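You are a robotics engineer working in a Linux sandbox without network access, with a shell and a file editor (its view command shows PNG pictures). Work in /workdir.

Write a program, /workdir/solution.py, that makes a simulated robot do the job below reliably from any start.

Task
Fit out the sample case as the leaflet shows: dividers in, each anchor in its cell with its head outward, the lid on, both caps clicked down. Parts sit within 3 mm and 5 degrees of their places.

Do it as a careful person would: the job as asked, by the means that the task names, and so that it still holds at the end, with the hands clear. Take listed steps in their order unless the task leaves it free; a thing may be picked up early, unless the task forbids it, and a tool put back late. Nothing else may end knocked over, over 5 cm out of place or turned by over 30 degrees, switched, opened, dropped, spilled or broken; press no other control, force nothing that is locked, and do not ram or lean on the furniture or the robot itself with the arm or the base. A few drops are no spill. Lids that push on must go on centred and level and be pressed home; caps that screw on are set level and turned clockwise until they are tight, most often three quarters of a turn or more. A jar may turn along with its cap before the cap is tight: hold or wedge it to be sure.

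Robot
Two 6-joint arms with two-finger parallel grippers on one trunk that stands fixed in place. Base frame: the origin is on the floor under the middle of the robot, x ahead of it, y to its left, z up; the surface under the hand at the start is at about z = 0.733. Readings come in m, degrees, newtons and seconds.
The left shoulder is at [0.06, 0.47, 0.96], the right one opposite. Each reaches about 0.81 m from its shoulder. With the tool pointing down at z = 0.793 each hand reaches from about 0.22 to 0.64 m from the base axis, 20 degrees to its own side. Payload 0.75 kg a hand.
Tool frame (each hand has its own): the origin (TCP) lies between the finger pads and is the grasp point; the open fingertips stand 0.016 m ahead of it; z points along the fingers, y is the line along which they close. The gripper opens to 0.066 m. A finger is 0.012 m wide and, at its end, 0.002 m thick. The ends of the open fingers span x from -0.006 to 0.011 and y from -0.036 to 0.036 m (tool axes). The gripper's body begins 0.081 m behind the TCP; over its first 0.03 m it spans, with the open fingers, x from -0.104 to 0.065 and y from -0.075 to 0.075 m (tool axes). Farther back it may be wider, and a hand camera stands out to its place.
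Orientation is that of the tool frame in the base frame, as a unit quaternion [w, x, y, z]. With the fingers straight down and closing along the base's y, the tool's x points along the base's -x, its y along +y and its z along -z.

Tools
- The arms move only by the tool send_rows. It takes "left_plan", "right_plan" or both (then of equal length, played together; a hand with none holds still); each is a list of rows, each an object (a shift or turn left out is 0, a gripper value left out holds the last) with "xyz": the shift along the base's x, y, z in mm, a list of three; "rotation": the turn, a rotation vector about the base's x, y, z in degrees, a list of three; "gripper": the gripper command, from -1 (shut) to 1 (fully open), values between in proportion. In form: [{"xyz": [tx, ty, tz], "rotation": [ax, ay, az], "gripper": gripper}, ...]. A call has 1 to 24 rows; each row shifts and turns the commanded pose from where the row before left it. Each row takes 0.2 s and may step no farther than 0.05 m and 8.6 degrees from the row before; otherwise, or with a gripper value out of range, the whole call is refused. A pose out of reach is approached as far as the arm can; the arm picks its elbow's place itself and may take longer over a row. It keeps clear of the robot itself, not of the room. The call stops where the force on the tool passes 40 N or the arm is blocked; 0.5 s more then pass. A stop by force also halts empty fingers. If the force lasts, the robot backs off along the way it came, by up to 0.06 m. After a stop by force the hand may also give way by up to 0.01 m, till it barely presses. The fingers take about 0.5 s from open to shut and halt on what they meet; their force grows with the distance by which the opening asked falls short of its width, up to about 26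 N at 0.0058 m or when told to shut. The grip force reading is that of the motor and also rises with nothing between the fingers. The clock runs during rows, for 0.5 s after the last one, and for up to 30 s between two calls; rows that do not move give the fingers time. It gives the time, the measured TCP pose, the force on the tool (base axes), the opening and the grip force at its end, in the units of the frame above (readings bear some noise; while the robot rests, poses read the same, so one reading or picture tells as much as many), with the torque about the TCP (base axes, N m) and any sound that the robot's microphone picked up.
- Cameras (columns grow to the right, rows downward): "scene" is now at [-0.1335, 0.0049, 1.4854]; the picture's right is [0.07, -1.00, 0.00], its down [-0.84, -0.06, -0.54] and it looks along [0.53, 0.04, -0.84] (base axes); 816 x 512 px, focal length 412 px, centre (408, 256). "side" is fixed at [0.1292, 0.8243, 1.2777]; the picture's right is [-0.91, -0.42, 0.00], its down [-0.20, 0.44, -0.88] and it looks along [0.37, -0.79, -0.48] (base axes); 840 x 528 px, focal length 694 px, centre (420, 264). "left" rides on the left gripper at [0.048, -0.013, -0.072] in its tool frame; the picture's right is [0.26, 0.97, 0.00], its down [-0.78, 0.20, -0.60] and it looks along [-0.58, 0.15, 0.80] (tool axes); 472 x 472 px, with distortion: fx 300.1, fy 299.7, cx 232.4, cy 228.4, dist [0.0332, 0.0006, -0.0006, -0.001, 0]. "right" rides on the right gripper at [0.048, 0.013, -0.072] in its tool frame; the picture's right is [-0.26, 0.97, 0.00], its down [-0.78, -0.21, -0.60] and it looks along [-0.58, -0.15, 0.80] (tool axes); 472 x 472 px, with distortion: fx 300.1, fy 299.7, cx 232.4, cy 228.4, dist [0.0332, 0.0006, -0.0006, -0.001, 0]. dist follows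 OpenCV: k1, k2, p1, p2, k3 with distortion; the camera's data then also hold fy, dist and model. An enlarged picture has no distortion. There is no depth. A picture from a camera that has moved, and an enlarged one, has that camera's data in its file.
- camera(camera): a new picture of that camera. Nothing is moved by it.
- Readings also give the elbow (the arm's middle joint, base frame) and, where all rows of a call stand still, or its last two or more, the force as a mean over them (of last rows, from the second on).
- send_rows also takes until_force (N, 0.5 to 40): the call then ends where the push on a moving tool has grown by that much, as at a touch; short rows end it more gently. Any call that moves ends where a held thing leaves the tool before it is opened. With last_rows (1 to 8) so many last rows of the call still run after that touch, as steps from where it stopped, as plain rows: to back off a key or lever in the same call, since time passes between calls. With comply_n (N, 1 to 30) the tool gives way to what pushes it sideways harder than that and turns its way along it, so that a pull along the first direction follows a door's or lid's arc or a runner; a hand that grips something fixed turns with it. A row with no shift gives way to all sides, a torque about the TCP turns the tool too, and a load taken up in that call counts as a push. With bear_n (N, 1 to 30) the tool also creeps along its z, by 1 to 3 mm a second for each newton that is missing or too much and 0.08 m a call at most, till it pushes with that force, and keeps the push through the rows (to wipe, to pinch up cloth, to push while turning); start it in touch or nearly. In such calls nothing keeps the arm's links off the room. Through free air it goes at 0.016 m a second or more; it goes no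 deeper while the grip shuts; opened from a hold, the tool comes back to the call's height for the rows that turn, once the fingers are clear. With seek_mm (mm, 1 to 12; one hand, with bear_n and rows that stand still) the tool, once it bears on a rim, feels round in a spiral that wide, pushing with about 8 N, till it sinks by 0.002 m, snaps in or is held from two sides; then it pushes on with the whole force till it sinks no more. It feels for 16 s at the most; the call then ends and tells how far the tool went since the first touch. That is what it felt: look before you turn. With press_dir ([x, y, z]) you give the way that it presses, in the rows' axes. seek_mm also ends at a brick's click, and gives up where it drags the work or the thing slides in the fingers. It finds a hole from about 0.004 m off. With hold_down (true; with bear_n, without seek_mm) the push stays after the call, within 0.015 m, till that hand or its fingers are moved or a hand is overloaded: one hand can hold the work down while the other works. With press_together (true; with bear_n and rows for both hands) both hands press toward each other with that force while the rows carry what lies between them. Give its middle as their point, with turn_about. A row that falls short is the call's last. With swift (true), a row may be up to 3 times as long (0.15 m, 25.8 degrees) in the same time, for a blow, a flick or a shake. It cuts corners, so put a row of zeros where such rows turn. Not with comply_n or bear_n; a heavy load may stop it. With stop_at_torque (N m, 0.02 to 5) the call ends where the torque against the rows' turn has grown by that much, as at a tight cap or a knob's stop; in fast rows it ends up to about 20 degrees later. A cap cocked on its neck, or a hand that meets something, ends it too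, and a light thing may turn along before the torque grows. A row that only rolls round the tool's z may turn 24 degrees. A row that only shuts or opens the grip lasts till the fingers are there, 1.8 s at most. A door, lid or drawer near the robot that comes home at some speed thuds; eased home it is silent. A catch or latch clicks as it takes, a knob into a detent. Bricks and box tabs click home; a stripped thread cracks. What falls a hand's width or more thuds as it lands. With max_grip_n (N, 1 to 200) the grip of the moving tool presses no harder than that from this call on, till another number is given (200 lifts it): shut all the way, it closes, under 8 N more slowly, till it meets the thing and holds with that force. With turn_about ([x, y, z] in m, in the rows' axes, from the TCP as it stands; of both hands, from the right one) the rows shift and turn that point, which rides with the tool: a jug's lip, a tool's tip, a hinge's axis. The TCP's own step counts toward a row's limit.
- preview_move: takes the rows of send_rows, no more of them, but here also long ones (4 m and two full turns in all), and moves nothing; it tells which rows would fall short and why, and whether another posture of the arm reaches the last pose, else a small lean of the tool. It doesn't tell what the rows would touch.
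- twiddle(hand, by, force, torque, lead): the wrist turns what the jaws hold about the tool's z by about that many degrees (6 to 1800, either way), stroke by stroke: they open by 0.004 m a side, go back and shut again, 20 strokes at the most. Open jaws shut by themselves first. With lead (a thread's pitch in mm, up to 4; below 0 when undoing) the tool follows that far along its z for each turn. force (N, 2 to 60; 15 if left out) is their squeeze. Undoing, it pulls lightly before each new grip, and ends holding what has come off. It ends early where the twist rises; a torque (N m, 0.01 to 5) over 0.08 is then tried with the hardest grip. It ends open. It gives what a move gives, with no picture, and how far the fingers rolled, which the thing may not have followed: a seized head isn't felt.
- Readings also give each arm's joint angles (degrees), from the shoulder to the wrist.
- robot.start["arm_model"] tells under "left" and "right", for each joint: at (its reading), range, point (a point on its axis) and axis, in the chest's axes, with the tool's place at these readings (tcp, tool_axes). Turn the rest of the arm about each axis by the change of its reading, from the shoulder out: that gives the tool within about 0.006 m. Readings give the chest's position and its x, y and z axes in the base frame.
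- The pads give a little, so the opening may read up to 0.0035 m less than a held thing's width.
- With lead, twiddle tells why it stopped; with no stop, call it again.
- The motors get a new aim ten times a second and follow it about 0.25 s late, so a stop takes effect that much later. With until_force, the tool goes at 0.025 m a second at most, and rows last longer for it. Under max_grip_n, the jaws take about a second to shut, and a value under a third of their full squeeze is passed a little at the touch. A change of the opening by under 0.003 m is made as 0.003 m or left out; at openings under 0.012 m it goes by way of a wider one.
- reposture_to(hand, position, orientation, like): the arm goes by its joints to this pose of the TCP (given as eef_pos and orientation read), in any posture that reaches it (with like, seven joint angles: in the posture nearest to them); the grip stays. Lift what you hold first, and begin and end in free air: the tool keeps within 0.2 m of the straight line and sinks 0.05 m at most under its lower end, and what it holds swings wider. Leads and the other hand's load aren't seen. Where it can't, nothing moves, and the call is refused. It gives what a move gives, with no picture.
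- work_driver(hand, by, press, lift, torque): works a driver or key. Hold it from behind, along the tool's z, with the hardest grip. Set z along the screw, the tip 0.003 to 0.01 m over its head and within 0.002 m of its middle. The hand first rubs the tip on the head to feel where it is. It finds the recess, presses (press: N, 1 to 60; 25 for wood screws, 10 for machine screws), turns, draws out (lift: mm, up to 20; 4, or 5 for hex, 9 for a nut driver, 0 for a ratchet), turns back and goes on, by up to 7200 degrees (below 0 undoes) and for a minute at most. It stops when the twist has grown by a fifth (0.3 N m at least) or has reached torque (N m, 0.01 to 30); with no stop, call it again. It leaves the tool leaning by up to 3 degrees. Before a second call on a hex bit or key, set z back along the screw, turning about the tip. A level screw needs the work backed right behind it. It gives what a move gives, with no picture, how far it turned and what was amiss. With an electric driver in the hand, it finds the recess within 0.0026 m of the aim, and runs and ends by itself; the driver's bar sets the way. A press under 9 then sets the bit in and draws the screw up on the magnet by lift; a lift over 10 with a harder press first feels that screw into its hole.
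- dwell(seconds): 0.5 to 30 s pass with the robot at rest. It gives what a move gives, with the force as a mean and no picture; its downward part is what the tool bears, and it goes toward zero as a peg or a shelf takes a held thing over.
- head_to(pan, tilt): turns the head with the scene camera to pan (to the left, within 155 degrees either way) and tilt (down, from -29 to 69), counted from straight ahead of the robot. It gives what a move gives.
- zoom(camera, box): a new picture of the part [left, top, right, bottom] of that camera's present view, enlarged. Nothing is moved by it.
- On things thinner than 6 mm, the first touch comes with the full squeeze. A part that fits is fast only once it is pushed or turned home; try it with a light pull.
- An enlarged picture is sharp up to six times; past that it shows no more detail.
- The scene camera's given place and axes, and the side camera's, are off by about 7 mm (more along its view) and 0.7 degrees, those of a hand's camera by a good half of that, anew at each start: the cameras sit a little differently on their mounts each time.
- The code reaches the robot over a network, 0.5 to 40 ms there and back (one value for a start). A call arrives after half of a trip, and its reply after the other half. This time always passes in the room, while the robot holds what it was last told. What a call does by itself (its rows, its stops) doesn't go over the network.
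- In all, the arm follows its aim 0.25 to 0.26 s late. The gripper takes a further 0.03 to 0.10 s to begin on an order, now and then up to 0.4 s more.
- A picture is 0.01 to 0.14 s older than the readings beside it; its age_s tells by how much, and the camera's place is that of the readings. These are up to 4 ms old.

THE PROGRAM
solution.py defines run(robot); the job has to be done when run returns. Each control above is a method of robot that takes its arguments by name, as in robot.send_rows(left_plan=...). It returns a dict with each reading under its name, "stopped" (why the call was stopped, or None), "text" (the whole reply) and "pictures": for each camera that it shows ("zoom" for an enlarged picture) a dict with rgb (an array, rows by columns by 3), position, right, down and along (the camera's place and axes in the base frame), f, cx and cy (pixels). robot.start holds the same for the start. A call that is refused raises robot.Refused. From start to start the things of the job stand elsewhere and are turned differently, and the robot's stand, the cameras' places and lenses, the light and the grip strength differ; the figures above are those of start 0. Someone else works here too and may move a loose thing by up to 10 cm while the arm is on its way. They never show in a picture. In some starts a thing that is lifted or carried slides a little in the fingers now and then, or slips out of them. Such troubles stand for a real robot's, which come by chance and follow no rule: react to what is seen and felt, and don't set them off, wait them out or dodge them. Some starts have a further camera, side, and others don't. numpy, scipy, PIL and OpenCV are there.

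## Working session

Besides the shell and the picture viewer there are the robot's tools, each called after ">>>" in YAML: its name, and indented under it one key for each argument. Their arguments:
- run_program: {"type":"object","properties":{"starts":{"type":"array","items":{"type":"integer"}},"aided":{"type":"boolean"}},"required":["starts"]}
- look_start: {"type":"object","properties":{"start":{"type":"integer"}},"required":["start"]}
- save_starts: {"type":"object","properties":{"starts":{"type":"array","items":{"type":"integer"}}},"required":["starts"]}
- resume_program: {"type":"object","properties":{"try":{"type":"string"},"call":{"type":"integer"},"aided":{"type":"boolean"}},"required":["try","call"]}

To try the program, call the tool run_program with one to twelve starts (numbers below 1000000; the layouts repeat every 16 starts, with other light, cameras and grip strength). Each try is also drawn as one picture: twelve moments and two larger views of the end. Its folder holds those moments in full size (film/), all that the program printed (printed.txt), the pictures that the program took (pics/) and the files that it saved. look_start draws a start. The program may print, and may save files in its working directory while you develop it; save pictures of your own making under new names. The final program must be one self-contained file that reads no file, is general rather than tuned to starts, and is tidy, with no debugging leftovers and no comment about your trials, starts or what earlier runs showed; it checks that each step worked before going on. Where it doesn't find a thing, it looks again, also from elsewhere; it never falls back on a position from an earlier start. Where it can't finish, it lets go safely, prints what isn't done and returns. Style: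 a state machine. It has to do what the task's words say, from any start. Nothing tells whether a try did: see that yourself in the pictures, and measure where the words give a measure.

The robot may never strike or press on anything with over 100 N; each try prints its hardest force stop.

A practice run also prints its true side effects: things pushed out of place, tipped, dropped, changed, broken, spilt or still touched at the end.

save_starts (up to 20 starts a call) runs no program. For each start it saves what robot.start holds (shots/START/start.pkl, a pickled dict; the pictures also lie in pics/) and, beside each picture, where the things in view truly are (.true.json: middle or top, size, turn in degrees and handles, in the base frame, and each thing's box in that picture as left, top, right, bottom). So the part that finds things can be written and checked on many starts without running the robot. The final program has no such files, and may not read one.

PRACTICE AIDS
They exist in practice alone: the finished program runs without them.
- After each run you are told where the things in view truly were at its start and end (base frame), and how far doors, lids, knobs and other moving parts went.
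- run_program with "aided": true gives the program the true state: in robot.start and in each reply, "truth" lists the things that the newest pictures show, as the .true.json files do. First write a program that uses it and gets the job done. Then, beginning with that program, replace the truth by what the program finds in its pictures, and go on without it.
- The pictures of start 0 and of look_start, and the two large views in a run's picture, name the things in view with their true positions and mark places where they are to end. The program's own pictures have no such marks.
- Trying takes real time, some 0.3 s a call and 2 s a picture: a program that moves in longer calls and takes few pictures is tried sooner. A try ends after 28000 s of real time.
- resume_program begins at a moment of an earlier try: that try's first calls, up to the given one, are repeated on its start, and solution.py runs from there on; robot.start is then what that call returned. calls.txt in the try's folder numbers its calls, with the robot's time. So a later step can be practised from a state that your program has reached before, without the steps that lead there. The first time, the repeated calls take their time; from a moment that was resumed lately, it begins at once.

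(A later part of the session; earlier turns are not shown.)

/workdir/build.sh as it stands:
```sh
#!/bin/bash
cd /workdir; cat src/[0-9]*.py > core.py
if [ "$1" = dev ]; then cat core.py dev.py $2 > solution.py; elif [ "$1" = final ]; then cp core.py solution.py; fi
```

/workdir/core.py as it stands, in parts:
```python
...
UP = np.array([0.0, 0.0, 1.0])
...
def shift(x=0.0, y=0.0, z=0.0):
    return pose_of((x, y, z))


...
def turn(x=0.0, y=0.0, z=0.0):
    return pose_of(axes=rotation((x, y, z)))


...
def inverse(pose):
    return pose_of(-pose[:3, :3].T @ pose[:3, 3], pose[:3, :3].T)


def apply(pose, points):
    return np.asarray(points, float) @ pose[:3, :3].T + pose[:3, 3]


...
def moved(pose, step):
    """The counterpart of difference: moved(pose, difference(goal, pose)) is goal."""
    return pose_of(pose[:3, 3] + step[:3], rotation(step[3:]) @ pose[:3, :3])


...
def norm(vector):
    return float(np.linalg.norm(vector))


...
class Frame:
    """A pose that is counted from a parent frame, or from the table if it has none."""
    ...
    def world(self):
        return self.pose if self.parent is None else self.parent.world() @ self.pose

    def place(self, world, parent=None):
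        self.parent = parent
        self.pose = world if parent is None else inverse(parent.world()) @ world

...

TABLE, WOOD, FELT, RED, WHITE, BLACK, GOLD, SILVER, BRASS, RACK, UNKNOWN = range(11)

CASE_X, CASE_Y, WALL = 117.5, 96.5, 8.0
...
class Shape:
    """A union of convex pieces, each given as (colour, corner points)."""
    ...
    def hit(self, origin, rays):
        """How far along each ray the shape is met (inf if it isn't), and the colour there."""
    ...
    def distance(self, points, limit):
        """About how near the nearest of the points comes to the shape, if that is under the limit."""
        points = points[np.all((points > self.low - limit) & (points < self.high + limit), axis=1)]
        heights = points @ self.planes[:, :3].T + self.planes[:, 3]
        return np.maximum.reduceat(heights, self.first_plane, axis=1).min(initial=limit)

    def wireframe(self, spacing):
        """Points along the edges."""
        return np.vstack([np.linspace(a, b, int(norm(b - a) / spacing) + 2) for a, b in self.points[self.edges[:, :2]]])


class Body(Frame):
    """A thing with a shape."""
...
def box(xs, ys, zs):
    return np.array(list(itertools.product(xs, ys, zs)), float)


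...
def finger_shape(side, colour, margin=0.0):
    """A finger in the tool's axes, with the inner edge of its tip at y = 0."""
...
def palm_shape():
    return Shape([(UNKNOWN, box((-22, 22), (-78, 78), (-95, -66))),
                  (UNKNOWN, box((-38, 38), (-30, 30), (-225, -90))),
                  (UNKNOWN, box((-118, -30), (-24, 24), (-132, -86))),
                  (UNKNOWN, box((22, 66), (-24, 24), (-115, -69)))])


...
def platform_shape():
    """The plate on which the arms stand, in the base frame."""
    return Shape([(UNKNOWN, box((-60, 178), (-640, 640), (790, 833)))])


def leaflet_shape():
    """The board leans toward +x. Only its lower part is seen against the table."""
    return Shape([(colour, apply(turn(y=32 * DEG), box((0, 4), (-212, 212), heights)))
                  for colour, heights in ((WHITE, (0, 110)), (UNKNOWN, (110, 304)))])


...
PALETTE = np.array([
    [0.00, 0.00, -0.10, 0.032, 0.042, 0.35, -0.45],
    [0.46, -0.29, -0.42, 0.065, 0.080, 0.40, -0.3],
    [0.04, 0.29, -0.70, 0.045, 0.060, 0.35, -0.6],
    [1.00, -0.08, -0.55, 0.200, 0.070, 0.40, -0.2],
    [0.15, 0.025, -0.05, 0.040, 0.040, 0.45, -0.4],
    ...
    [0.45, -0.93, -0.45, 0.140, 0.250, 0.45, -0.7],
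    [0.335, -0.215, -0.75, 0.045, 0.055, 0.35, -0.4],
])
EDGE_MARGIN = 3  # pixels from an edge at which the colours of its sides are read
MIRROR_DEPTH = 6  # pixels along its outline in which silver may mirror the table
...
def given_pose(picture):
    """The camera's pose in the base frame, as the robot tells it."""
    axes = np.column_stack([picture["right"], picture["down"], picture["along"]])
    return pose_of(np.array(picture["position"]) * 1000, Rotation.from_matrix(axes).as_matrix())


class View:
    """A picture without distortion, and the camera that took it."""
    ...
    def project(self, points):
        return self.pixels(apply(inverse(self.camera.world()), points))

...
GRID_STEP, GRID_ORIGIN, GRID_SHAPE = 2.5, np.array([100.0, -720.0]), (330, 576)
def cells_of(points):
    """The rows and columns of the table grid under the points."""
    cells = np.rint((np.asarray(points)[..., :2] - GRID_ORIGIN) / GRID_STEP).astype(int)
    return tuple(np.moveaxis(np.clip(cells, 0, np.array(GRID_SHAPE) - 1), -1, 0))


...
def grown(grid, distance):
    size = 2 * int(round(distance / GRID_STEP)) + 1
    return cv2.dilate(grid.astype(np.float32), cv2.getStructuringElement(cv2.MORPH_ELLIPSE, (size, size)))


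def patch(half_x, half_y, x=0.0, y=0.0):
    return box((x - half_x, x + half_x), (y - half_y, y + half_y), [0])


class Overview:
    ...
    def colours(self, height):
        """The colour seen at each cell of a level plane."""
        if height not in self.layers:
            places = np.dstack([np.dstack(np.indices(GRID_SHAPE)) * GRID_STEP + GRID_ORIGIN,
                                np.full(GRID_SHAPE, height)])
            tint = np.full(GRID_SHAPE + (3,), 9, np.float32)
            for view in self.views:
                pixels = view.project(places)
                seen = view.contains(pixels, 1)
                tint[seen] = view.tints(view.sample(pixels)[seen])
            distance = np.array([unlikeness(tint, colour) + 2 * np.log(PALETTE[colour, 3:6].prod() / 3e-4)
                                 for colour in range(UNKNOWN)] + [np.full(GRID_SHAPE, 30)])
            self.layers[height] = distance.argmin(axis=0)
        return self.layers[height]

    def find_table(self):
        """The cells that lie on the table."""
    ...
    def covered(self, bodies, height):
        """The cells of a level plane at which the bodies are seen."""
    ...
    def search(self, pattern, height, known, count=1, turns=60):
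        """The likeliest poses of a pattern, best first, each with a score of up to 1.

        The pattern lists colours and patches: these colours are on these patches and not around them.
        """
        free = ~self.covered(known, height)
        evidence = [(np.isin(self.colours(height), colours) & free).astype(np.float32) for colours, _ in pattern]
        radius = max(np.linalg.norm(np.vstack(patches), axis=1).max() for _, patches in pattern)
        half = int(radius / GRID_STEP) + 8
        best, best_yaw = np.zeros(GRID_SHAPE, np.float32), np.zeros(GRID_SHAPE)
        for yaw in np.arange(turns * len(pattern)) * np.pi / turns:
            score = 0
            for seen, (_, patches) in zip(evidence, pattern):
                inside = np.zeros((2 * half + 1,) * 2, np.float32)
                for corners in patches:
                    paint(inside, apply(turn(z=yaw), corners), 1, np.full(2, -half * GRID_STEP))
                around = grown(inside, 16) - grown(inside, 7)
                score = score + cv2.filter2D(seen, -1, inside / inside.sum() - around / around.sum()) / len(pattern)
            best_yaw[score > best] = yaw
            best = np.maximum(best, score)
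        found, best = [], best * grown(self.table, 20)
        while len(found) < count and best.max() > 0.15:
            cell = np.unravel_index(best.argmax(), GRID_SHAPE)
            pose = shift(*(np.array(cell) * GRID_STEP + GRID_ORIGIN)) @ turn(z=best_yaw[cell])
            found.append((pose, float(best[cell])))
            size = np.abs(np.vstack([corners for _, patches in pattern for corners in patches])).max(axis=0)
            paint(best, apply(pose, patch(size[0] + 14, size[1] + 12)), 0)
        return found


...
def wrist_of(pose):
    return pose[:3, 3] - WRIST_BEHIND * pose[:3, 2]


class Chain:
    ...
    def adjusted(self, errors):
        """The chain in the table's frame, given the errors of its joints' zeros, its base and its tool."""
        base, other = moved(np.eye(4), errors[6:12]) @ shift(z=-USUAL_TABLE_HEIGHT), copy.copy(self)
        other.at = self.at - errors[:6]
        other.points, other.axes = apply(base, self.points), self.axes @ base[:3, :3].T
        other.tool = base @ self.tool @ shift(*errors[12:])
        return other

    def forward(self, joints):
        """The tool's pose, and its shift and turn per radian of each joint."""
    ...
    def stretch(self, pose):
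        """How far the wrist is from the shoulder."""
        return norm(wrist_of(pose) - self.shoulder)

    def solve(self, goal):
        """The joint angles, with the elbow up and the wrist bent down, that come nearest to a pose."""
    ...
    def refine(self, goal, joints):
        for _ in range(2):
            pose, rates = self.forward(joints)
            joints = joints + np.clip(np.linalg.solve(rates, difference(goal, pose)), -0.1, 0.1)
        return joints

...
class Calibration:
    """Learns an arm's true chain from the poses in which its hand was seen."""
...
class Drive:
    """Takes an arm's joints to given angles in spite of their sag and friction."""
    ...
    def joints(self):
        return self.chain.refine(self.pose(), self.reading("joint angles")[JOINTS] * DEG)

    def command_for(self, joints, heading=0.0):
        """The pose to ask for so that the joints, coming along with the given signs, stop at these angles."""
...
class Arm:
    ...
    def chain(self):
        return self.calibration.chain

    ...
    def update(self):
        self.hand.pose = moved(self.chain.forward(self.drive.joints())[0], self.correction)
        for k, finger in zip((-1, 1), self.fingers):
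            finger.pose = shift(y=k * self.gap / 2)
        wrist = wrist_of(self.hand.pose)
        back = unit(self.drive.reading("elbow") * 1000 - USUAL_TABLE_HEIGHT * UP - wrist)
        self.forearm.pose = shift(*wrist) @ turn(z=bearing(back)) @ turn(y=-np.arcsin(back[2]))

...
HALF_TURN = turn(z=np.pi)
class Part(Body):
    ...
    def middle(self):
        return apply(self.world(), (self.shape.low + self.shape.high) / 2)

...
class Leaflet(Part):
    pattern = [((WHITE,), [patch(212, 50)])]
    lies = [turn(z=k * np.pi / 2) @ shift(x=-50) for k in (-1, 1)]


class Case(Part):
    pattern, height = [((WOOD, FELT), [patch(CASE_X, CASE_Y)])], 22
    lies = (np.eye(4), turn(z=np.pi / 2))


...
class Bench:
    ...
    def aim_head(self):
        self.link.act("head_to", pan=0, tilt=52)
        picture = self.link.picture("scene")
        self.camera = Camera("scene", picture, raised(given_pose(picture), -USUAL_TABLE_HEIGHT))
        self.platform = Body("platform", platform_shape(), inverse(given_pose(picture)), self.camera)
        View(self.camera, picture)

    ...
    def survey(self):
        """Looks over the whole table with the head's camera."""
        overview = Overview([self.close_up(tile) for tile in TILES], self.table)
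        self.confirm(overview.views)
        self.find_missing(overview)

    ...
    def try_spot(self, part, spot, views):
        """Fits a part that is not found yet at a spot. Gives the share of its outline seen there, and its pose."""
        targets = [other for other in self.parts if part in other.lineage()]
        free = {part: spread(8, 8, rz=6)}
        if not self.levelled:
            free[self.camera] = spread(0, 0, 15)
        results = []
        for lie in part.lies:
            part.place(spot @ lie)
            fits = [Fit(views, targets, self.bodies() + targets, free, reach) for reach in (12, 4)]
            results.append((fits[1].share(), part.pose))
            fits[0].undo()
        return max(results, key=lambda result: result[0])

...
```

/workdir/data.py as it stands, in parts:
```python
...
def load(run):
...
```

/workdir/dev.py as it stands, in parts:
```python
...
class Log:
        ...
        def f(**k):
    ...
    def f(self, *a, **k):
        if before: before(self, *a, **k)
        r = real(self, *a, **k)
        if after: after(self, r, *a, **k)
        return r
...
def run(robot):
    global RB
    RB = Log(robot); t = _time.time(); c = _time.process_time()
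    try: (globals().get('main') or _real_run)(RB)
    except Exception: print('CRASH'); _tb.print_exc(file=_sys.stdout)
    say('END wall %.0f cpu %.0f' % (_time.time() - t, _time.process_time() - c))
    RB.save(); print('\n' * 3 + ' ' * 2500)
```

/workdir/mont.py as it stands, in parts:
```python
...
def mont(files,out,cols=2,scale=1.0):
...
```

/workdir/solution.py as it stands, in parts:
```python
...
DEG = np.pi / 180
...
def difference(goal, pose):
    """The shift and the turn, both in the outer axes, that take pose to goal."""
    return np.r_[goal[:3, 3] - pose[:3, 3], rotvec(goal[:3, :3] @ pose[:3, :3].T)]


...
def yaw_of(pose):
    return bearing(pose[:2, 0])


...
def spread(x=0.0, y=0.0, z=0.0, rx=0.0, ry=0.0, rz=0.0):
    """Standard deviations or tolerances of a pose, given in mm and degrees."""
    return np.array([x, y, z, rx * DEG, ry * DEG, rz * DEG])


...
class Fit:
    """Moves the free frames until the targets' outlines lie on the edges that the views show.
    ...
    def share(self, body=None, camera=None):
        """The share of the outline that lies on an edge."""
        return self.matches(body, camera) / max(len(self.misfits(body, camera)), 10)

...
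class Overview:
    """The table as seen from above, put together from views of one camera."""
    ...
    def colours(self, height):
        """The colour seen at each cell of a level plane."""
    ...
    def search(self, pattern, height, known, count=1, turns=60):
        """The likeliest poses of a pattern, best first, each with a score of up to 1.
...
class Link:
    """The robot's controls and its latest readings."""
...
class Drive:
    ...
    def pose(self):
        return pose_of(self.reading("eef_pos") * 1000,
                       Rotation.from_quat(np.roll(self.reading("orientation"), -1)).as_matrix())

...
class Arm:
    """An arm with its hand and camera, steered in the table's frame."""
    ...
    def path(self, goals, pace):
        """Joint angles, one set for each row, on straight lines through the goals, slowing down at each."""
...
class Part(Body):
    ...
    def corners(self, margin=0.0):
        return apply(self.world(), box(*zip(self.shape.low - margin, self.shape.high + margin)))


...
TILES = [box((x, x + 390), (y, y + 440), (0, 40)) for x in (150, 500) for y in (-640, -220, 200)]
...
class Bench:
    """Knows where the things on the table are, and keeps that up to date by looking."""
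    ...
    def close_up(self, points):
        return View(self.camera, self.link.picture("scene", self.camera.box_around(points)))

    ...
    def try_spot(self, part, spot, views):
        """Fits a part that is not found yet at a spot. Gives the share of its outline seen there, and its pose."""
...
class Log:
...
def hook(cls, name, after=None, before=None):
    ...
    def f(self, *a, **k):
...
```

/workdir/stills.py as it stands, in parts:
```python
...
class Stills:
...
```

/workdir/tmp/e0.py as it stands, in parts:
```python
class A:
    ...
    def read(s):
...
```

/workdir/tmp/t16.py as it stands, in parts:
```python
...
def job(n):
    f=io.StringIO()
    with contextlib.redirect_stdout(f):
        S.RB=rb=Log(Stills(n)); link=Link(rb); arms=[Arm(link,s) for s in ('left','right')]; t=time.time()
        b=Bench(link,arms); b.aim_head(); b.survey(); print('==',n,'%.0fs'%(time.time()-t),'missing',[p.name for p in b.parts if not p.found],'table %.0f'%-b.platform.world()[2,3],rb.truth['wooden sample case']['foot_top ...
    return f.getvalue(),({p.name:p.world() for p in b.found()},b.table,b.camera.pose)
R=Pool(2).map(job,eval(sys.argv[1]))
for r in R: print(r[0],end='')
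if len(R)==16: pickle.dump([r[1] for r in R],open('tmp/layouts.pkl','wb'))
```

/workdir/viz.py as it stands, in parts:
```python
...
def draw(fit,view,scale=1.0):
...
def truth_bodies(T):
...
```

```bash
cd /workdir && python3 - <<'E'
p='tmp/t16.py'; s=open(p).read()
s=s.replace("b.aim_head(); b.survey(); print","b.aim_head()\n        try: b.survey()\n        except Setback: return f.getvalue()+'FAIL %d\\n'%n,None\n        print")
open(p,'w').write(s)
E
export OMP_NUM_THREADS=1; python3 tmp/t16.py "range(16)"
```

```text
  10    8 try leaflet [920.  55.] 0.02
== 0 9s missing [] table 741 0.733
  22    8 vs truth: mm [0.3 0.6 0.7 0.7 0.1 0.3 0.2 0.6 0.2 0.1] deg [-0. -0.  0.  0. -0. -0.  1. -0.  0. -0.]
== 1 9s missing [] table 714 0.725
  22    8 vs truth: mm [0.2 0.5 0.3 0.3 0.5 0.3 0.3 0.4 0.5 0.2] deg [ 0. -0. -0.  0. -0.  0.  0.  0. -0.  0.]
  10    8 try case [ 617.5 -132.5] 0.4
  10    8 try case [ 485. -155.] 0.29
  10    8 try case [ 747.5 -100. ] 0.18
  10    8 try leaflet [ 847.5 -172.5] 0.7
FAIL 2
  10    8 try leaflet [895.  177.5] 0.66
== 3 9s missing [] table 731 0.737
  22    8 vs truth: mm [0.6 0.3 0.6 0.5 0.4 0.5 0.6 0.4 0.1 0.8] deg [ 0. -0.  0.  0. -0.  0.  0. -0.  0. -0.]
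  10    8 try leaflet [832.5 617.5] 0.01
  10    8 try leaflet [435. 610.] 0.56
== 4 9s missing [] table 719 0.721
  22    8 vs truth: mm [0.3 0.5 1.3 0.9 1.2 0.9 0.8 1.2 0.9 0.4] deg [-0. -1. -0. -0.  0.  0.  0. -0. -0.  0.]
== 5 9s missing [] table 725 0.728
  22    8 vs truth: mm [0.2 1.  0.3 0.2 0.6 0.6 0.3 0.5 0.4 0.6] deg [-0. -0.  0. -1. -0. -0.  0.  0.  0. -1.]
  10    8 try leaflet [685. 205.] 0.57
== 6 9s missing [] table 723 0.722
  22    8 vs truth: mm [0.4 0.2 0.1 0.2 0.3 0.3 0.4 0.6 0.3 0.5] deg [ 0.  0.  1. -0. -0.  0.  1. -0. -0.  0.]
  10    8 try case [550.  35.] 0.38
  10    8 try case [542.5 -75. ] 0.25
  10    8 try case [687.5 -12.5] 0.14
FAIL 7
== 8 10s missing ['silver dome anchor'] table 748 0.739
  22   11 vs truth: mm [0.8 1.  1.2 1.1 0.4 0.5 0.7 0.5 0.3] deg [-1. -0.  0. -0. -0. -0.  0. -0. -1.]
== 9 9s missing ['silver countersunk anchor'] table 721 0.723
  22   11 vs truth: mm [0.4 0.6 0.6 0.3 0.7 0.3 0.6 0.8 0.7] deg [-0.  0.  0. -0.  0. -0.  1.  0.  0.]
  22   12 try second cap [295.   -7.5] 0.58
== 10 9s missing ['gold stud anchor'] table 721 0.726
  22   12 vs truth: mm [0.4 0.6 0.4 0.4 0.4 0.7 0.1 0.6 0.7] deg [-0. -0. -0.  0.  0.  0.  0.  0. -0.]
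  10   11 try leaflet [847.5  40. ] 0.02
  10   11 try leaflet [422.5 605. ] 0.03
  10   11 try leaflet [905.  192.5] 0.07
== 11 9s missing ['leaflet'] table 741 0.733
  22   11 vs truth: mm [0.7 0.9 0.9 0.7 0.7 0.6 0.3 0.7 0.2 0.3] deg [ 0.  0. -0. -1. -0.  0.  0.  0. -0.  0.]
== 12 8s missing ['silver dome anchor'] table 718 0.727
  22   11 vs truth: mm [0.4 0.8 0.4 0.3 0.3 0.2 0.4 0.3 0.7] deg [ 0.  0. -0. -1. -0. -1. -0.  0. -0.]
  10   11 try leaflet [280.  637.5] 0.0
== 13 9s missing [] table 734 0.736
  22   11 vs truth: mm [1.1 0.7 0.3 0.8 0.6 0.  0.5 1.2 1.  4.2] deg [-0. -0. -1. -0. -0. -1. -0.  0.  0.  0.]
  10   11 try lid [ 507.5 -287.5] 0.64
  10   11 try leaflet [227.5 672.5] 0.04
== 14 9s missing ['gold eye anchor', 'silver dome anchor'] table 742 0.736
  22   11 vs truth: mm [0.3 0.6 0.8 0.6 0.6 0.6 0.3 0.6] deg [ 0. -0. -0.  0. -1. -0. -0. -0.]
  10   11 try case [520.   72.5] 0.5
  10   11 try case [387.5  62.5] 0.19
  10   11 try case [652.5  90. ] 0.18
  10   11 try leaflet [367.5 700. ] 0.0
  10   11 try leaflet [785.   87.5] 0.39
  10   11 try leaflet [907.5 117.5] 0.01
FAIL 15
```

```bash
cd /workdir && cat > tmp/t18.py <<'E'
import sys; sys.path.insert(0,'.')
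import solution as S; from solution import *; from stills import Stills; import viz; from mont import mont
COL=np.array([(90,130,90),(0,90,200),(120,0,0),(0,0,255),(255,255,255),(0,0,0),(0,210,230),(255,200,150),(0,255,0),(30,60,90),(255,0,255)],np.uint8)
ims=[]
for n in (2,7,15):
    S.RB=rb=Log(Stills(n)); link=Link(rb); arms=[Arm(link,s) for s in ('left','right')]
    b=Bench(link,arms); b.aim_head(); O=Overview([b.close_up(t) for t in TILES]); c=b.case
    spot=O.search(c.pattern,22,[],1,36)[0][0]; _,c.pose=b.try_spot(c,spot,O.views); p0=b.camera.pose; V=[b.close_up(c.corners(20))]
    for r in (12,4,12,4,12,4):
        f=Fit(V,[c],[c],{c:spread(8,8,rz=6),b.camera:spread(0,0,15)},r); print(n,f.share(),difference(b.camera.pose,p0)/U,c.pose[:2,3])
        if len(ims)%2==0 and r==4: ims.append(viz.draw(f,V[0],.7))
    ims.append(COL[O.colours(0)][::-1,::-1])
mont(ims,'tmp/a.png',2)
E
export OMP_NUM_THREADS=1; python3 tmp/t18.py
```

```text
  10    8 try case [ 617.5 -132.5] 0.4
2 0.9585062240663901 [  0.     0.   -12.07  -0.     0.     0.  ] [ 577.17 -129.57]
2 0.9585062240663901 [  0.     0.   -12.11  -0.     0.     0.  ] [ 577.13 -129.56]
2 0.9585062240663901 [  0.     0.   -12.11  -0.     0.     0.  ] [ 577.13 -129.56]
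2 0.9585062240663901 [  0.     0.   -12.11  -0.     0.     0.  ] [ 577.13 -129.56]
2 0.9585062240663901 [  0.    0.  -12.1  -0.    0.    0. ] [ 577.13 -129.56]
2 0.9585062240663901 [  0.    0.  -12.1  -0.    0.    0. ] [ 577.13 -129.56]
  10    8 try case [550.  35.] 0.38
7 0.48851774530271397 [-0.    0.    0.15 -0.    0.    0.  ] [554.59  27.6 ]
7 0.48851774530271397 [-0.    0.    0.15 -0.    0.    0.  ] [554.57  27.48]
7 0.49583333333333335 [-0.    0.    0.15 -0.    0.    0.  ] [554.39  25.54]
7 0.49478079331941544 [-0.    0.    0.15 -0.    0.    0.  ] [554.39  25.61]
7 0.49583333333333335 [-0.    0.    0.15 -0.    0.    0.  ] [554.38  25.51]
7 0.49478079331941544 [-0.    0.    0.15 -0.    0.    0.  ] [554.39  25.61]
  10   11 try case [520.   72.5] 0.5
15 0.9298597194388778 [ 0.   -0.   -0.93  0.    0.   -0.  ] [491.47  69.99]
15 0.9298597194388778 [ 0.   -0.   -0.93  0.    0.   -0.  ] [491.46  69.99]
15 0.9298597194388778 [ 0.   -0.   -0.94  0.    0.   -0.  ] [491.46  69.99]
15 0.9298597194388778 [ 0.   -0.   -0.93  0.    0.   -0.  ] [491.46  69.99]
15 0.9298597194388778 [ 0.   -0.   -0.93  0.    0.   -0.  ] [491.46  69.99]
15 0.9298597194388778 [ 0.   -0.   -0.93  0.    0.   -0.  ] [491.46  69.99]
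```

View /workdir/tmp/a.png

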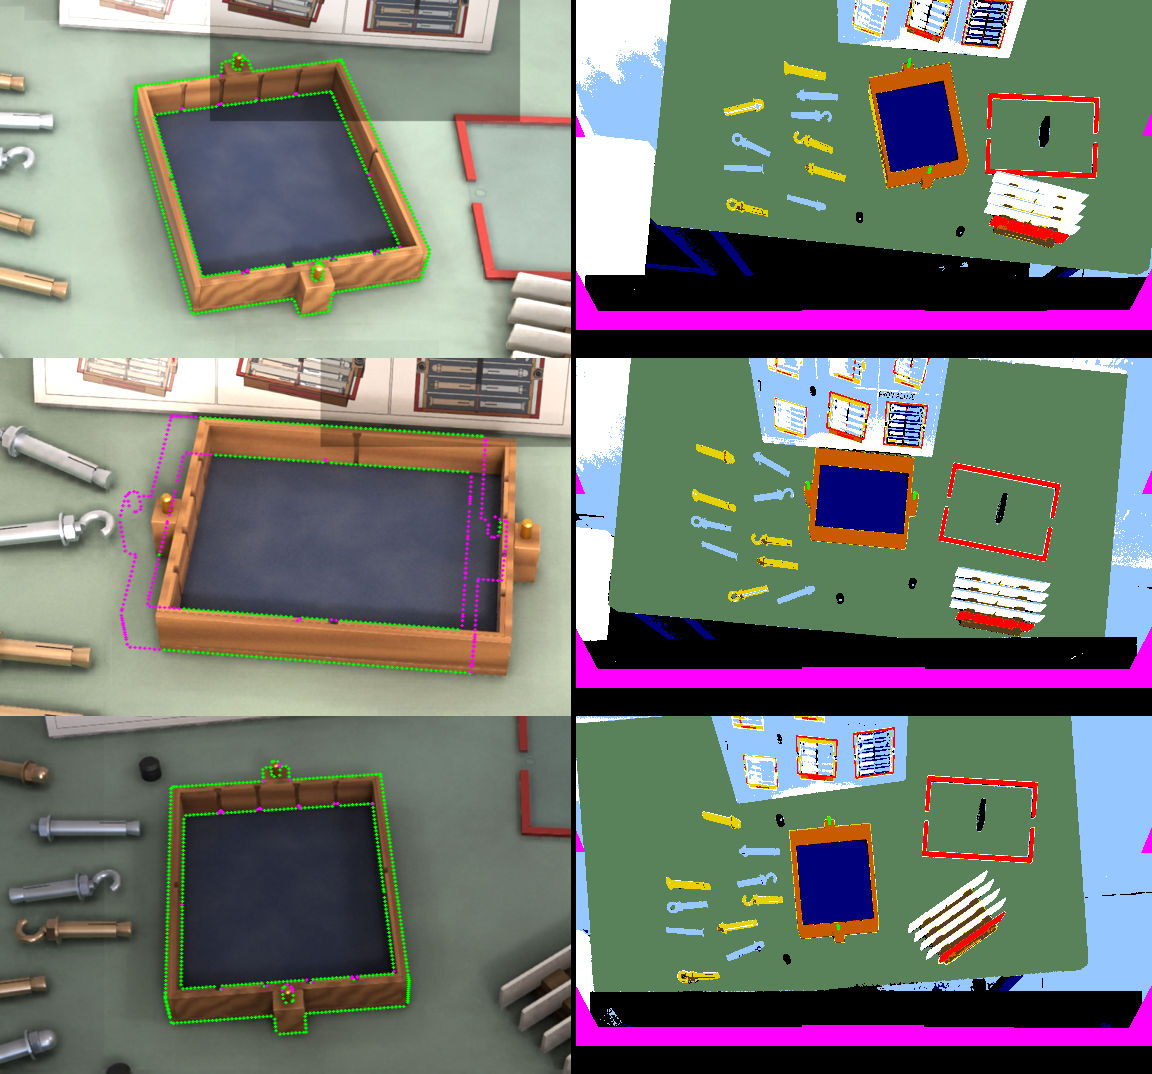

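```bash
cd /workdir && python3 - <<'E'
def sub(p,*pairs):
    s=open(p).read()
    for a,b in zip(pairs[::2],pairs[1::2]):
        assert s.count(a)>=1,a
        s=s.replace(a,b)
    open(p,'w').write(s)
open('ed.py','w').write('''def sub(p,*pairs):
    import glob
    if p.isdigit(): p=glob.glob('/workdir/src/%s_*.py'%p)[0]
    s=open(p).read()
    for a,b in zip(pairs[::2],pairs[1::2]):
        if isinstance(a,tuple):
            i=s.index(a[0]); j=s.index(a[1],i+1) if a[1] else len(s); s=s[:i]+b+s[j:]
        else:
            assert s.count(a)>=1,('NOT FOUND',a)
            s=s.replace(a,b)
    open(p,'w').write(s)
''')
from ed import sub
sub('20',"RACK, UNKNOWN = range(11)","RACK, PAPER, UNKNOWN = range(12)","((WHITE, (0, 110))","((PAPER, (0, 110))")
sub('30',"0.35, -0.4],\n])","0.35, -0.4],\n    [0.11, 0.07, 0.35, 0.045, 0.050, 0.35, -0.3],\n])")
sub('40',"for colour in range(UNKNOWN)] + [np.full(GRID_SHAPE, 30)])\n            self.layers[height] = distance.argmin(axis=0)","for colour in range(PAPER)])\n            self.layers[height] = np.where(distance.min(axis=0) < 30, distance.argmin(axis=0), UNKNOWN)",
 "free = ~self.covered(known, height)","free = ~self.covered(known, height) & (grown(self.table, 10) > 0)","found, best = [], best * grown(self.table, 20)","found = []")
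sub('70',"[((WHITE,), [patch(212, 50)])]","[(range(WOOD, PAPER), [patch(222, 40)])]","shift(x=-50)","shift(x=-40)","[((WOOD, FELT), [patch(CASE_X, CASE_Y)])], 22","[((FELT,), [patch(CASE_X - 14, CASE_Y - 14)])], 21")
sub('80',"for reach in (12, 4)]\n            results.append((fits[1].share()","for reach in reaches]\n            results.append((fits[-1].share()",
"        results = []\n        for lie in part.lies:","        reaches, results = (25, 12, 4) if part.shape.high[1] > 50 else (12, 4), []\n        for lie in part.lies:")
E
./build.sh dev tmp/m1.py; export OMP_NUM_THREADS=1; python3 tmp/t16.py "range(16)" | grep -v "vs truth"
```

```text
== 0 10s missing ['silver eye anchor', 'silver hook anchor'] table 741 0.733
== 1 11s missing [] table 714 0.725
== 2 10s missing [] table 741 0.737
== 3 10s missing ['silver hook anchor'] table 731 0.737
== 4 10s missing ['silver eye anchor', 'silver hook anchor'] table 719 0.721
== 5 11s missing ['silver eye anchor', 'silver hook anchor', 'silver stud anchor'] table 725 0.728
  10    8 try leaflet [685. 215.] 0.58
== 6 10s missing ['silver eye anchor'] table 723 0.722
== 7 10s missing [] table 736 0.735
== 8 11s missing ['silver eye anchor', 'silver hook anchor', 'silver dome anchor'] table 748 0.739
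== 9 10s missing ['silver countersunk anchor'] table 722 0.723
  22   12 try second cap [295.   -7.5] 0.58
== 10 10s missing ['gold stud anchor'] table 721 0.726
== 11 10s missing ['silver eye anchor'] table 741 0.733
== 12 9s missing ['silver dome anchor'] table 718 0.727
== 13 9s missing ['silver eye anchor'] table 734 0.736
  10   11 try lid [ 507.5 -287.5] 0.65
== 14 10s missing ['gold eye anchor', 'silver eye anchor', 'silver hook anchor', 'silver dome anchor'] table 742 0.736
== 15 10s missing ['gold eye anchor', 'silver eye anchor'] table 731 0.738
```

```bash
cd /workdir && python3 - <<'E'
import pickle; from core import *
for L,t,c in pickle.load(open('tmp/layouts.pkl','rb')): print(L['leaflet'][:2,3].round(),round(yaw_of(L['leaflet'])/DEG),end='; ')
E
cat > tmp/t18.py <<'E'
import sys; sys.path.insert(0,'.')
import solution as S; from solution import *; from stills import Stills
hook(Overview,'search',after=lambda s,r,*a:print([(p[:2,3].round().tolist(),round(sc,2)) for p,sc in r]))
hook(Bench,'try_spot',after=lambda s,r,*a:print(round(r[0],2),end=' '))
S.RB=rb=Log(Stills(5)); link=Link(rb); arms=[Arm(link,s) for s in ('left','right')]
b=Bench(link,arms); b.aim_head(); b.survey()
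E
export OMP_NUM_THREADS=1; python3 tmp/t18.py
```

```text
[708. -96.] -2; [775.  16.] 3; [ 785. -148.] -5; [695. -15.] 1; [765.  72.] -8; [652.  88.] 8; [646. 205.] 7; [693.  40.] -5; [656.  82.] -2; [683.  35.] 2; [735.  46.] -4; [778.  40.] 5; [633.  87.] -3; [803. -35.] 3; [671. -89.] 4; [734. 105.] 8; [([478.0, 5.0], 0.87), ([478.0, -115.0], 0.2), ([475.0, 125.0], 0.19)]
0.96 [([360.0, -308.0], 0.84), ([255.0, -312.0], 0.43), ([665.0, 182.0], 0.28)]
0.96 [([552.0, -320.0], 0.9), ([732.0, -290.0], 0.3), ([370.0, -345.0], 0.29)]
0.75 [([682.0, 88.0], 0.56), ([888.0, -82.0], 0.49), ([825.0, 310.0], 0.47)]
0.79 [([595.0, 360.0], 0.96), ([410.0, 212.0], 0.94), ([548.0, 348.0], 0.89), ([482.0, 228.0], 0.84), ([340.0, 400.0], 0.74), ([575.0, 322.0], 0.37)]
0.5 0.53 0.97 0.74 0.68 0.51 0.52 0.78 0.96 0.67 0.42 0.43 0.63 0.67 0.92 0.87 0.94 0.6 0.59 0.58 0.95 0.91 0.63 0.65 0.48 0.15 0.14 0.13 0.14 0.11 [([430.0, 415.0], 1.0), ([355.0, 148.0], 0.98), ([418.0, -608.0], 0.93), ([535.0, -608.0], 0.92), ([302.0, -608.0], 0.92), ([665.0, -608.0], 0.92)]
0.49 0.55 0.75 0.73 0.85 0.57 0.58 0.99 0.8 0.72 0.15 0.17 0.3 0.31 0.34 0.24 0.19 0.28 0.3 0.34 0.21 0.18 0.31 0.31 0.34 0.22 0.24 0.31 0.33 0.32 [([295.0, 38.0], 0.93), ([300.0, 145.0], 0.91), ([238.0, 308.0], 0.59)]
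1.0 [([300.0, 145.0], 0.91), ([238.0, 308.0], 0.59), ([240.0, 585.0], 0.56)]
1.0 
```

```bash
cd /workdir && python3 - <<'E'
from ed import sub
sub('40',"free = ~self.covered(known, height) & (grown(self.table, 10) > 0)","free = ~self.covered(known, height)","        found = []\n","        found, best = [], best * (grown(~self.table, min(radius / 3, 30) - 5) == 0)\n")
sub('40',"best * (grown(~self.table, min(radius / 3, 30) - 5) == 0)","best * self.table")
sub('80',"self.table, self.levelled = overview.find_table(), True","self.table = overview.table = overview.find_table()\n        self.levelled = True")
E
./build.sh dev tmp/m1.py; export OMP_NUM_THREADS=1; python3 tmp/t16.py "range(16)" | grep -v "vs truth"
```

```text
== 0 10s missing [] table 741 0.733
== 1 10s missing [] table 714 0.725
== 2 10s missing [] table 741 0.737
== 3 10s missing [] table 731 0.737
== 4 9s missing [] table 719 0.721
== 5 10s missing [] table 725 0.728
  10    8 try leaflet [685. 215.] 0.58
== 6 10s missing [] table 723 0.722
== 7 9s missing [] table 736 0.735
== 8 10s missing ['silver dome anchor'] table 748 0.739
== 9 9s missing ['silver countersunk anchor'] table 722 0.723
  22   12 try second cap [295.   -7.5] 0.58
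== 10 9s missing ['gold stud anchor'] table 721 0.726
== 11 9s missing [] table 741 0.733
== 12 9s missing ['silver dome anchor'] table 718 0.727
== 13 9s missing [] table 734 0.736
  10   11 try lid [ 507.5 -287.5] 0.65
== 14 9s missing ['gold eye anchor', 'silver dome anchor'] table 742 0.736
== 15 10s missing ['gold eye anchor'] table 731 0.738
```

```bash
cd /workdir && cat > mock.py <<'E'
"""kinematic stand-in for the robot (no contact physics): python3 mock.py LAYOUT ; output in tmp/mock<LAYOUT>/"""
import pickle, sys, os, numpy as np, cv2
import core as C; from core import *
import data, viz
class Mock:
    class Refused(Exception): pass
    def __init__(s,n):
        s.rng=np.random.default_rng(n); n%=16; s.start=st=pickle.load(open(f'/workdir/shots/{n}/start.pkl','rb')); L,s.table,cam=pickle.load(open('/workdir/tmp/layouts.pkl','rb'))[n]
        log,P=data.load(f'/workdir/runs/00{7+n//8}_start{n}'); s.full=P[0]['pic']; B,s.z0=viz.truth_bodies(P[0]['truth']); s.cam=cam; s.t=0; s.on_move=None
        s.b=b=Bench(None,[]); T={x.name:x.pose for x in B}
        for p in b.parts: p.pose=L.get(p.name,T.get(p.name)); p.found=True
        if np.cos(yaw_of(b.case.pose)-yaw_of(T['wooden sample case']))<0: b.case.pose=b.case.pose@HALF_TURN
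        s.extra=[Body('pl',platform_shape(),shift(z=-s.z0)),Body('label',Shape([(RED,box((-60,60),(-96.7,-96),(8,28)))]),parent=b.case)]
        s.A={}
        class Lk: robot=s; readings=st
        for side in ('left','right'):
            d=Drive(Lk,side); e=s.rng.normal(size=15)*Calibration.PRIOR*.9; e[6:12]=[0,0,733-s.z0,0,0,0]
            m=inverse(d.pose())@given_pose(st['pictures'][side])
            s.A[side]=dict(d=d,q=d.joints(),cmd=d.command,true=d.chain.adjusted(e),gap=66.,want=66.,held=None,m=m,mt=m@shift(*s.rng.normal(size=3)*3),hand=Body('h',palm_shape()))
            s.A[side]['hand'].pose=s.A[side]['true'].forward(d.joints())[0]
    def read(s,stopped=None,text=''):
        r=dict(time=s.t,stopped=stopped,text=text,pictures={})
        for k,a in s.A.items():
            P=a['d'].chain.forward(a['q'])[0]; w=wrist_of(P); sh=a['d'].chain.shoulder
            r.update({k+'_eef_pos':P[:3,3]/1000,k+'_orientation':np.roll(Rotation.from_matrix(P[:3,:3]).as_quat(),1),k+'_joint angles':np.insert(a['q']/DEG,2,0),k+'_finger_gap':a['gap']/1000,k+'_finger_force':20,k+'_force':np.zeros(3),k+'_elbow':((w+sh)/2+UP*np.sqrt(max(0,303**2-norm(w-sh)**2/4)))/1000})
        return r
    def head_to(s,**k): return s.read()
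    def dwell(s,seconds): s.t+=seconds; return s.read()
    def release(s,a):
        p=a['held']; a['held']=None; W=p.world(); c=s.b.case; L=inverse(c.world())@W; flat=shift(*W[:2,3])@turn(z=yaw_of(W))
        if p is c: p.place(flat); return
        seat=min(p.seats,key=lambda t:norm(difference(t,L)/spread(1,1,3,9,9,9 if not isinstance(p,Cap) else 1e5)))
        if norm((seat-L)[:2,3])<4.5:
            p.parent=c; p.pose=shift(*(L-seat)[:2,3])@seat if isinstance(p,Anchor) else seat
        else: p.place(flat@(p.lies[0] if not isinstance(p,Divider) else shift(z=1.5)@turn(x=np.pi/2)))
    def send_rows(s,left_plan=None,right_plan=None,**o):
        for side,rows in (('left',left_plan),('right',right_plan)):
            a=s.A[side]; d=a['d']; assert rows is None or 1<=len(rows)<=24
            for r in rows or []:
                st=np.r_[r.get('xyz',[0,0,0]),np.array(r.get('rotation',[0,0,0]))*DEG]; assert norm(st[:3])<=50 and norm(st[3:])<=8.6*DEG and abs(r.get('gripper',0))<=1; s.t+=.2
                if st.any():
                    a['cmd']=moved(a['cmd'],st); qc=d.chain.solve(a['cmd'])
                    if d.chain.stretch(a['cmd'])>606 or np.any(qc<d.chain.limits[:,0]) or np.any(qc>d.chain.limits[:,1]):
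                        print('MOCK reach',side,qc/DEG,d.chain.stretch(a['cmd'])); a['cmd']=d.command_for(a['q']); return s.read(text='out of reach')
                    qc=2*qc-d.chain.refine(d.command_for(qc),qc); a['q']=np.clip(a['q'],qc-d.FRICTION,qc+d.FRICTION); a['hand'].pose=a['true'].forward(a['q'])[0]
                    pts=np.vstack([apply(a['hand'].pose@shift(y=k*a['gap']/2),FW[k]) for k in (-1,1)]+[apply(a['hand'].pose,PW)])
                    for b in s.b.parts+s.extra[:1]+[x['hand'] for x in s.A.values() if x is not a]:
                        if b is not a['held'] and b.shape.distance(apply(inverse(b.world()),pts),1)<-1.2 and getattr(s,'hit',0)!=(b,int(s.t/10)): s.hit=(b,int(s.t/10)); print('MOCK hit',side,b.name)
                    if s.on_move and s.on_move(s,a): return s.read('the held thing left the tool')
                if 'gripper' in r:
                    w=33*(r['gripper']+1)
                    if a['held'] and w>a['gap']: s.release(a)
                    if not a['held'] and w<a['gap']:
                        ys=np.arange(-a['gap']/2,a['gap']/2,.5); line=apply(a['hand'].pose,[[5.4,y,13] for y in ys])
                        for b in s.b.parts:
                            if b.shape.distance(apply(inverse(b.world()),line),1)<0:
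                                ins=np.array([b.shape.distance(apply(inverse(b.world()),[p]),1)<0 for p in line]); b.place(b.world(),a['hand']); b.pose=shift(y=-ys[ins].mean())@b.pose; a['held']=b; a['gap']=ins.sum()*.5-.5; break
                    if not a['held']: a['gap']=w
        s.t+=.5; return s.read()
    def zoom(s,camera,box):
        F=s.full if camera=='scene' else s.start['pictures'][camera]; h,w=s.start['pictures'][camera]['rgb'].shape[:2]; k=w/(box[2]-box[0]); o=dict(F,f=F['f']*k,cx=(F['cx']-box[0])*k,cy=(F['cy']-box[1])*k); pose=s.cam
        B=s.b.parts+s.extra
        for side,a in s.A.items():
            B=B+[Body('f',FS[k],shift(y=k*a['gap']/2),a['hand']) for k in (-1,1)]+[a['hand']]*(side!=camera)
            if side==camera:
                G=a['d'].chain.forward(a['q'])[0]@a['m']; o.update(position=G[:3,3]/1000,right=G[:3,0],down=G[:3,1],along=G[:3,2]); pose=a['hand'].pose@a['mt']
        v=View.__new__(View); v.camera=Frame(pose); v.f=o['f']; v.centre=np.array([o['cx'],o['cy']])-.5
        rays=v.rays(np.dstack(np.indices((h,w))[::-1]).reshape(-1,2)).reshape(h,w,3); R=rays@pose[:3,:3].T; X=pose[:3,3]-R*pose[2,3]/np.minimum(R[...,2:],-1e-3)
        col=np.where(grown(s.table,8)[cells_of(X)]+((X[...,0]<280)&(abs(X[...,1])<550)&(X[...,0]>190))>0,TABLE,UNKNOWN); dep=np.full((h,w),np.inf)
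        for b in B:
            l=inverse(b.world())@pose; px=v.project(apply(b.world(),b.shape.points)); x0,y0=np.clip(px.min(0),0,[w,h]).astype(int); x1,y1=np.clip(px.max(0)+2,0,[w,h]).astype(int)
            if x1>x0 and y1>y0:
                d,c=[q.reshape(y1-y0,x1-x0) for q in b.shape.hit(l[:3,3],rays[y0:y1,x0:x1].reshape(-1,3)@l[:3,:3].T)]; m=d<dep[y0:y1,x0:x1]; dep[y0:y1,x0:x1][m]=d[m]; col[y0:y1,x0:x1][m]=c[m]
        t=np.vstack([PALETTE[:,:3],PALETTE[BLACK,:3]])+[-.1,-.1,np.log(130)]; e=np.exp(np.c_[t[:,0],0*t[:,0],t[:,1]]); rgb=e/e.mean(1,keepdims=True)*np.exp(t[:,2:])-8
        o['rgb']=np.uint8(np.clip(cv2.GaussianBlur(rgb.astype(np.float32)[col],(0,0),.7),0,255))
        T=[dict(name={'case':'wooden sample case','cross divider':'red cross divider'}.get(p.name,'white long divider' if 'long' in p.name else p.name),centre=(p.middle()+UP*s.z0)/1000,yaw=yaw_of(p.world())/DEG,foot_top_z=[s.z0/1000,0]) for p in [s.b.case]+s.b.dividers+s.b.anchors]
        return dict(pictures={'zoom':o},text='',truth=T)
FS={k:finger_shape(k,BLACK) for k in (-1,1)}; FW={k:FS[k].wireframe(6) for k in FS}; PW=palm_shape().wireframe(15)
if __name__=='__main__':
    import solution
    n=int(sys.argv[1]); m=Mock(n); d=f'/workdir/tmp/mock{n}'; os.system(f'rm -rf {d}; mkdir -p {d}'); os.chdir(d)
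    if len(sys.argv)>2: exec(open('/workdir/'+sys.argv[2]).read())
    solution.run(m)
E
export OMP_NUM_THREADS=1; time python3 mock.py 3 | cut -c1-200
```

```text
   3    4 [-0.01 -0.01 -0.04 -0.    0.01  0.  ]
   4    8 [ 0.01 -0.   -0.01  0.    0.   -0.  ]
  24    8 vs truth: mm [0.3 0.9 0.1 0.1 0.1 0.4 1.  0.2 0.1 0.1] deg [ 0.  0.  0.  0.  0. -0.  0.  0.  0.  0.]
  24    8 missing [] table 730.7575372742203 [0.737, 0]
  25   12 miss [-0.06  0.02 -0.03 -0.01  0.01  0.  ]
  26   12 cam True [-1.01 -0.94 -1.44  0.    0.    0.  ]
  28   12 look left 1.0 1.0 [-0.22 -0.09  0.1   0.02 -0.08 -0.02]
  28   12    change [  0.41 -12.66  14.39  -0.24  -2.74  -3.01]
  29   17 miss [-0.01  0.04 -0.01  0.02  0.01 -0.  ]
  31   17 look left 1.0 1.0 [ 0.11  0.42  0.18  0.01  0.04 -0.08]
  31   17    change [-0.6   2.41  0.49  0.1   0.34 -0.25]
  32   20 miss [-0.    0.03 -0.02  0.02  0.01 -0.  ]
  34   20 look left 1.0 1.0 [ 0.3   0.29  0.35  0.01  0.07 -0.05]
  34   20    change [ 0.55  0.33  0.51 -0.01  0.08 -0.02]
  34   20 [ 1.19 -1.43 -0.39 -1.03 -0.92 -0.87 -7.01 -0.12  1.32 -0.02 -0.05 -0.3  -0.49 -0.05 -0.17]
  36   27 miss [ 0.03 -0.    0.04  0.    0.01 -0.  ]
  38   27 look left 0.97 1.0 [-0.09  0.41  0.44 -0.03  0.03 -0.03]
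  38   27    change [-0.83  0.63  0.34 -0.07  0.    0.02]
  39   29 miss [-0.08  0.   -0.06  0.01  0.01 -0.01]
  41   29 look left 0.97 1.0 [-0.03  0.41  0.42 -0.06  0.07 -0.04]
  41   29    change [ 0.09 -0.   -0.03 -0.03  0.06 -0.  ]
  42   30 miss [ 0.13  0.23 -0.25  0.02  0.02  0.03]
  44   30 look left 0.98 1.0 [-0.03  0.41  0.42 -0.06  0.08 -0.04]
  44   30    change [ 0.01  0.01  0.01  0.    0.01 -0.01]
  45   31 miss [ 0.01 -0.06  0.1  -0.01 -0.   -0.01]
  47   31 look left 0.96 1.0 [-0.02  0.41  0.44 -0.06  0.08 -0.05]
  47   31    change [ 0.02 -0.    0.02 -0.    0.01 -0.  ]
  48   32 miss [ 0.04 -0.02  0.08 -0.01 -0.    0.  ]
  50   32 look left 0.96 1.0 [-0.06  0.39  0.44 -0.04  0.05 -0.04]
  50   32    change [-0.05 -0.06  0.    0.02 -0.05  0.01]
  53   43 miss [-0.08 -0.02 -0.06 -0.    0.01 -0.  ]
  54   43 cam True [-1.82  1.31  1.45 -0.   -0.   -0.  ]
  56   43 look right 0.99 1.0 [-0.03  0.05 -0.01  0.03  0.02  0.  ]
  56   43    change [-8.22 13.13 -5.74  1.97  1.88  0.56]
  57   48 miss [ 0.02 -0.01 -0.03 -0.01 -0.   -0.  ]
  59   48 look right 1.0 1.0 [ 0.01 -0.37  0.1   0.11  0.05  0.06]
  59   48    change [-0.88 -1.47  0.38  0.16  0.18  0.27]
  60   51 miss [-0.02 -0.03 -0.02 -0.01  0.01  0.  ]
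  62   51 look right 0.98 1.0 [-0.16 -0.21  0.1   0.03  0.03  0.05]
  62   51    change [-0.58 -0.16  0.1  -0.05  0.02  0.04]
  62   51 [ 0.62 -0.06  0.08  2.75  0.68 -1.28 -2.04 -0.16 -3.08  0.04  0.02  0.22 -0.36 -0.19 -0.04]
  64   58 miss [ 0.01 -0.    0.04 -0.    0.    0.  ]
  66   58 look right 1.0 1.0 [ 0.06  0.37 -0.03 -0.    0.03  0.01]
  66   58    change [ 0.28  0.97 -0.09 -0.03  0.   -0.02]
  67   60 miss [-0.04 -0.06  0.01 -0.01  0.01  0.  ]
  69   60 look right 1.0 1.0 [-0.04  0.3   0.02 -0.03 -0.02  0.  ]
  69   60    change [-0.14 -0.11  0.04 -0.03 -0.07 -0.01]
  70   61 miss [-0.02 -0.04 -0.06 -0.01  0.01  0.  ]
  72   61 look right 1.0 1.0 [-0.    0.32  0.01 -0.02  0.    0.  ]
  72   61    change [ 0.04  0.03 -0.01  0.01  0.03 -0.  ]
  73   62 miss [ 0.11 -0.05  0.04  0.   -0.   -0.01]
  75   62 look right 1.0 1.0 [ 0.04  0.32 -0.   -0.01  0.02  0.01]
  75   62    change [ 0.06 -0.   -0.    0.02  0.03  0.01]
  76   63 miss [-0.    0.03  0.03  0.   -0.    0.  ]
  78   63 look right 1.0 1.0 [ 0.03  0.36 -0.03 -0.01  0.01  0.01]
  78   63    change [ 0.01  0.09 -0.04 -0.01 -0.01  0.  ]
  80   70 END wall 27 cpu 27



                                                                                                                                                                                                        
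real	0m27.713s
user	0m25.902s
sys	0m1.825s
```

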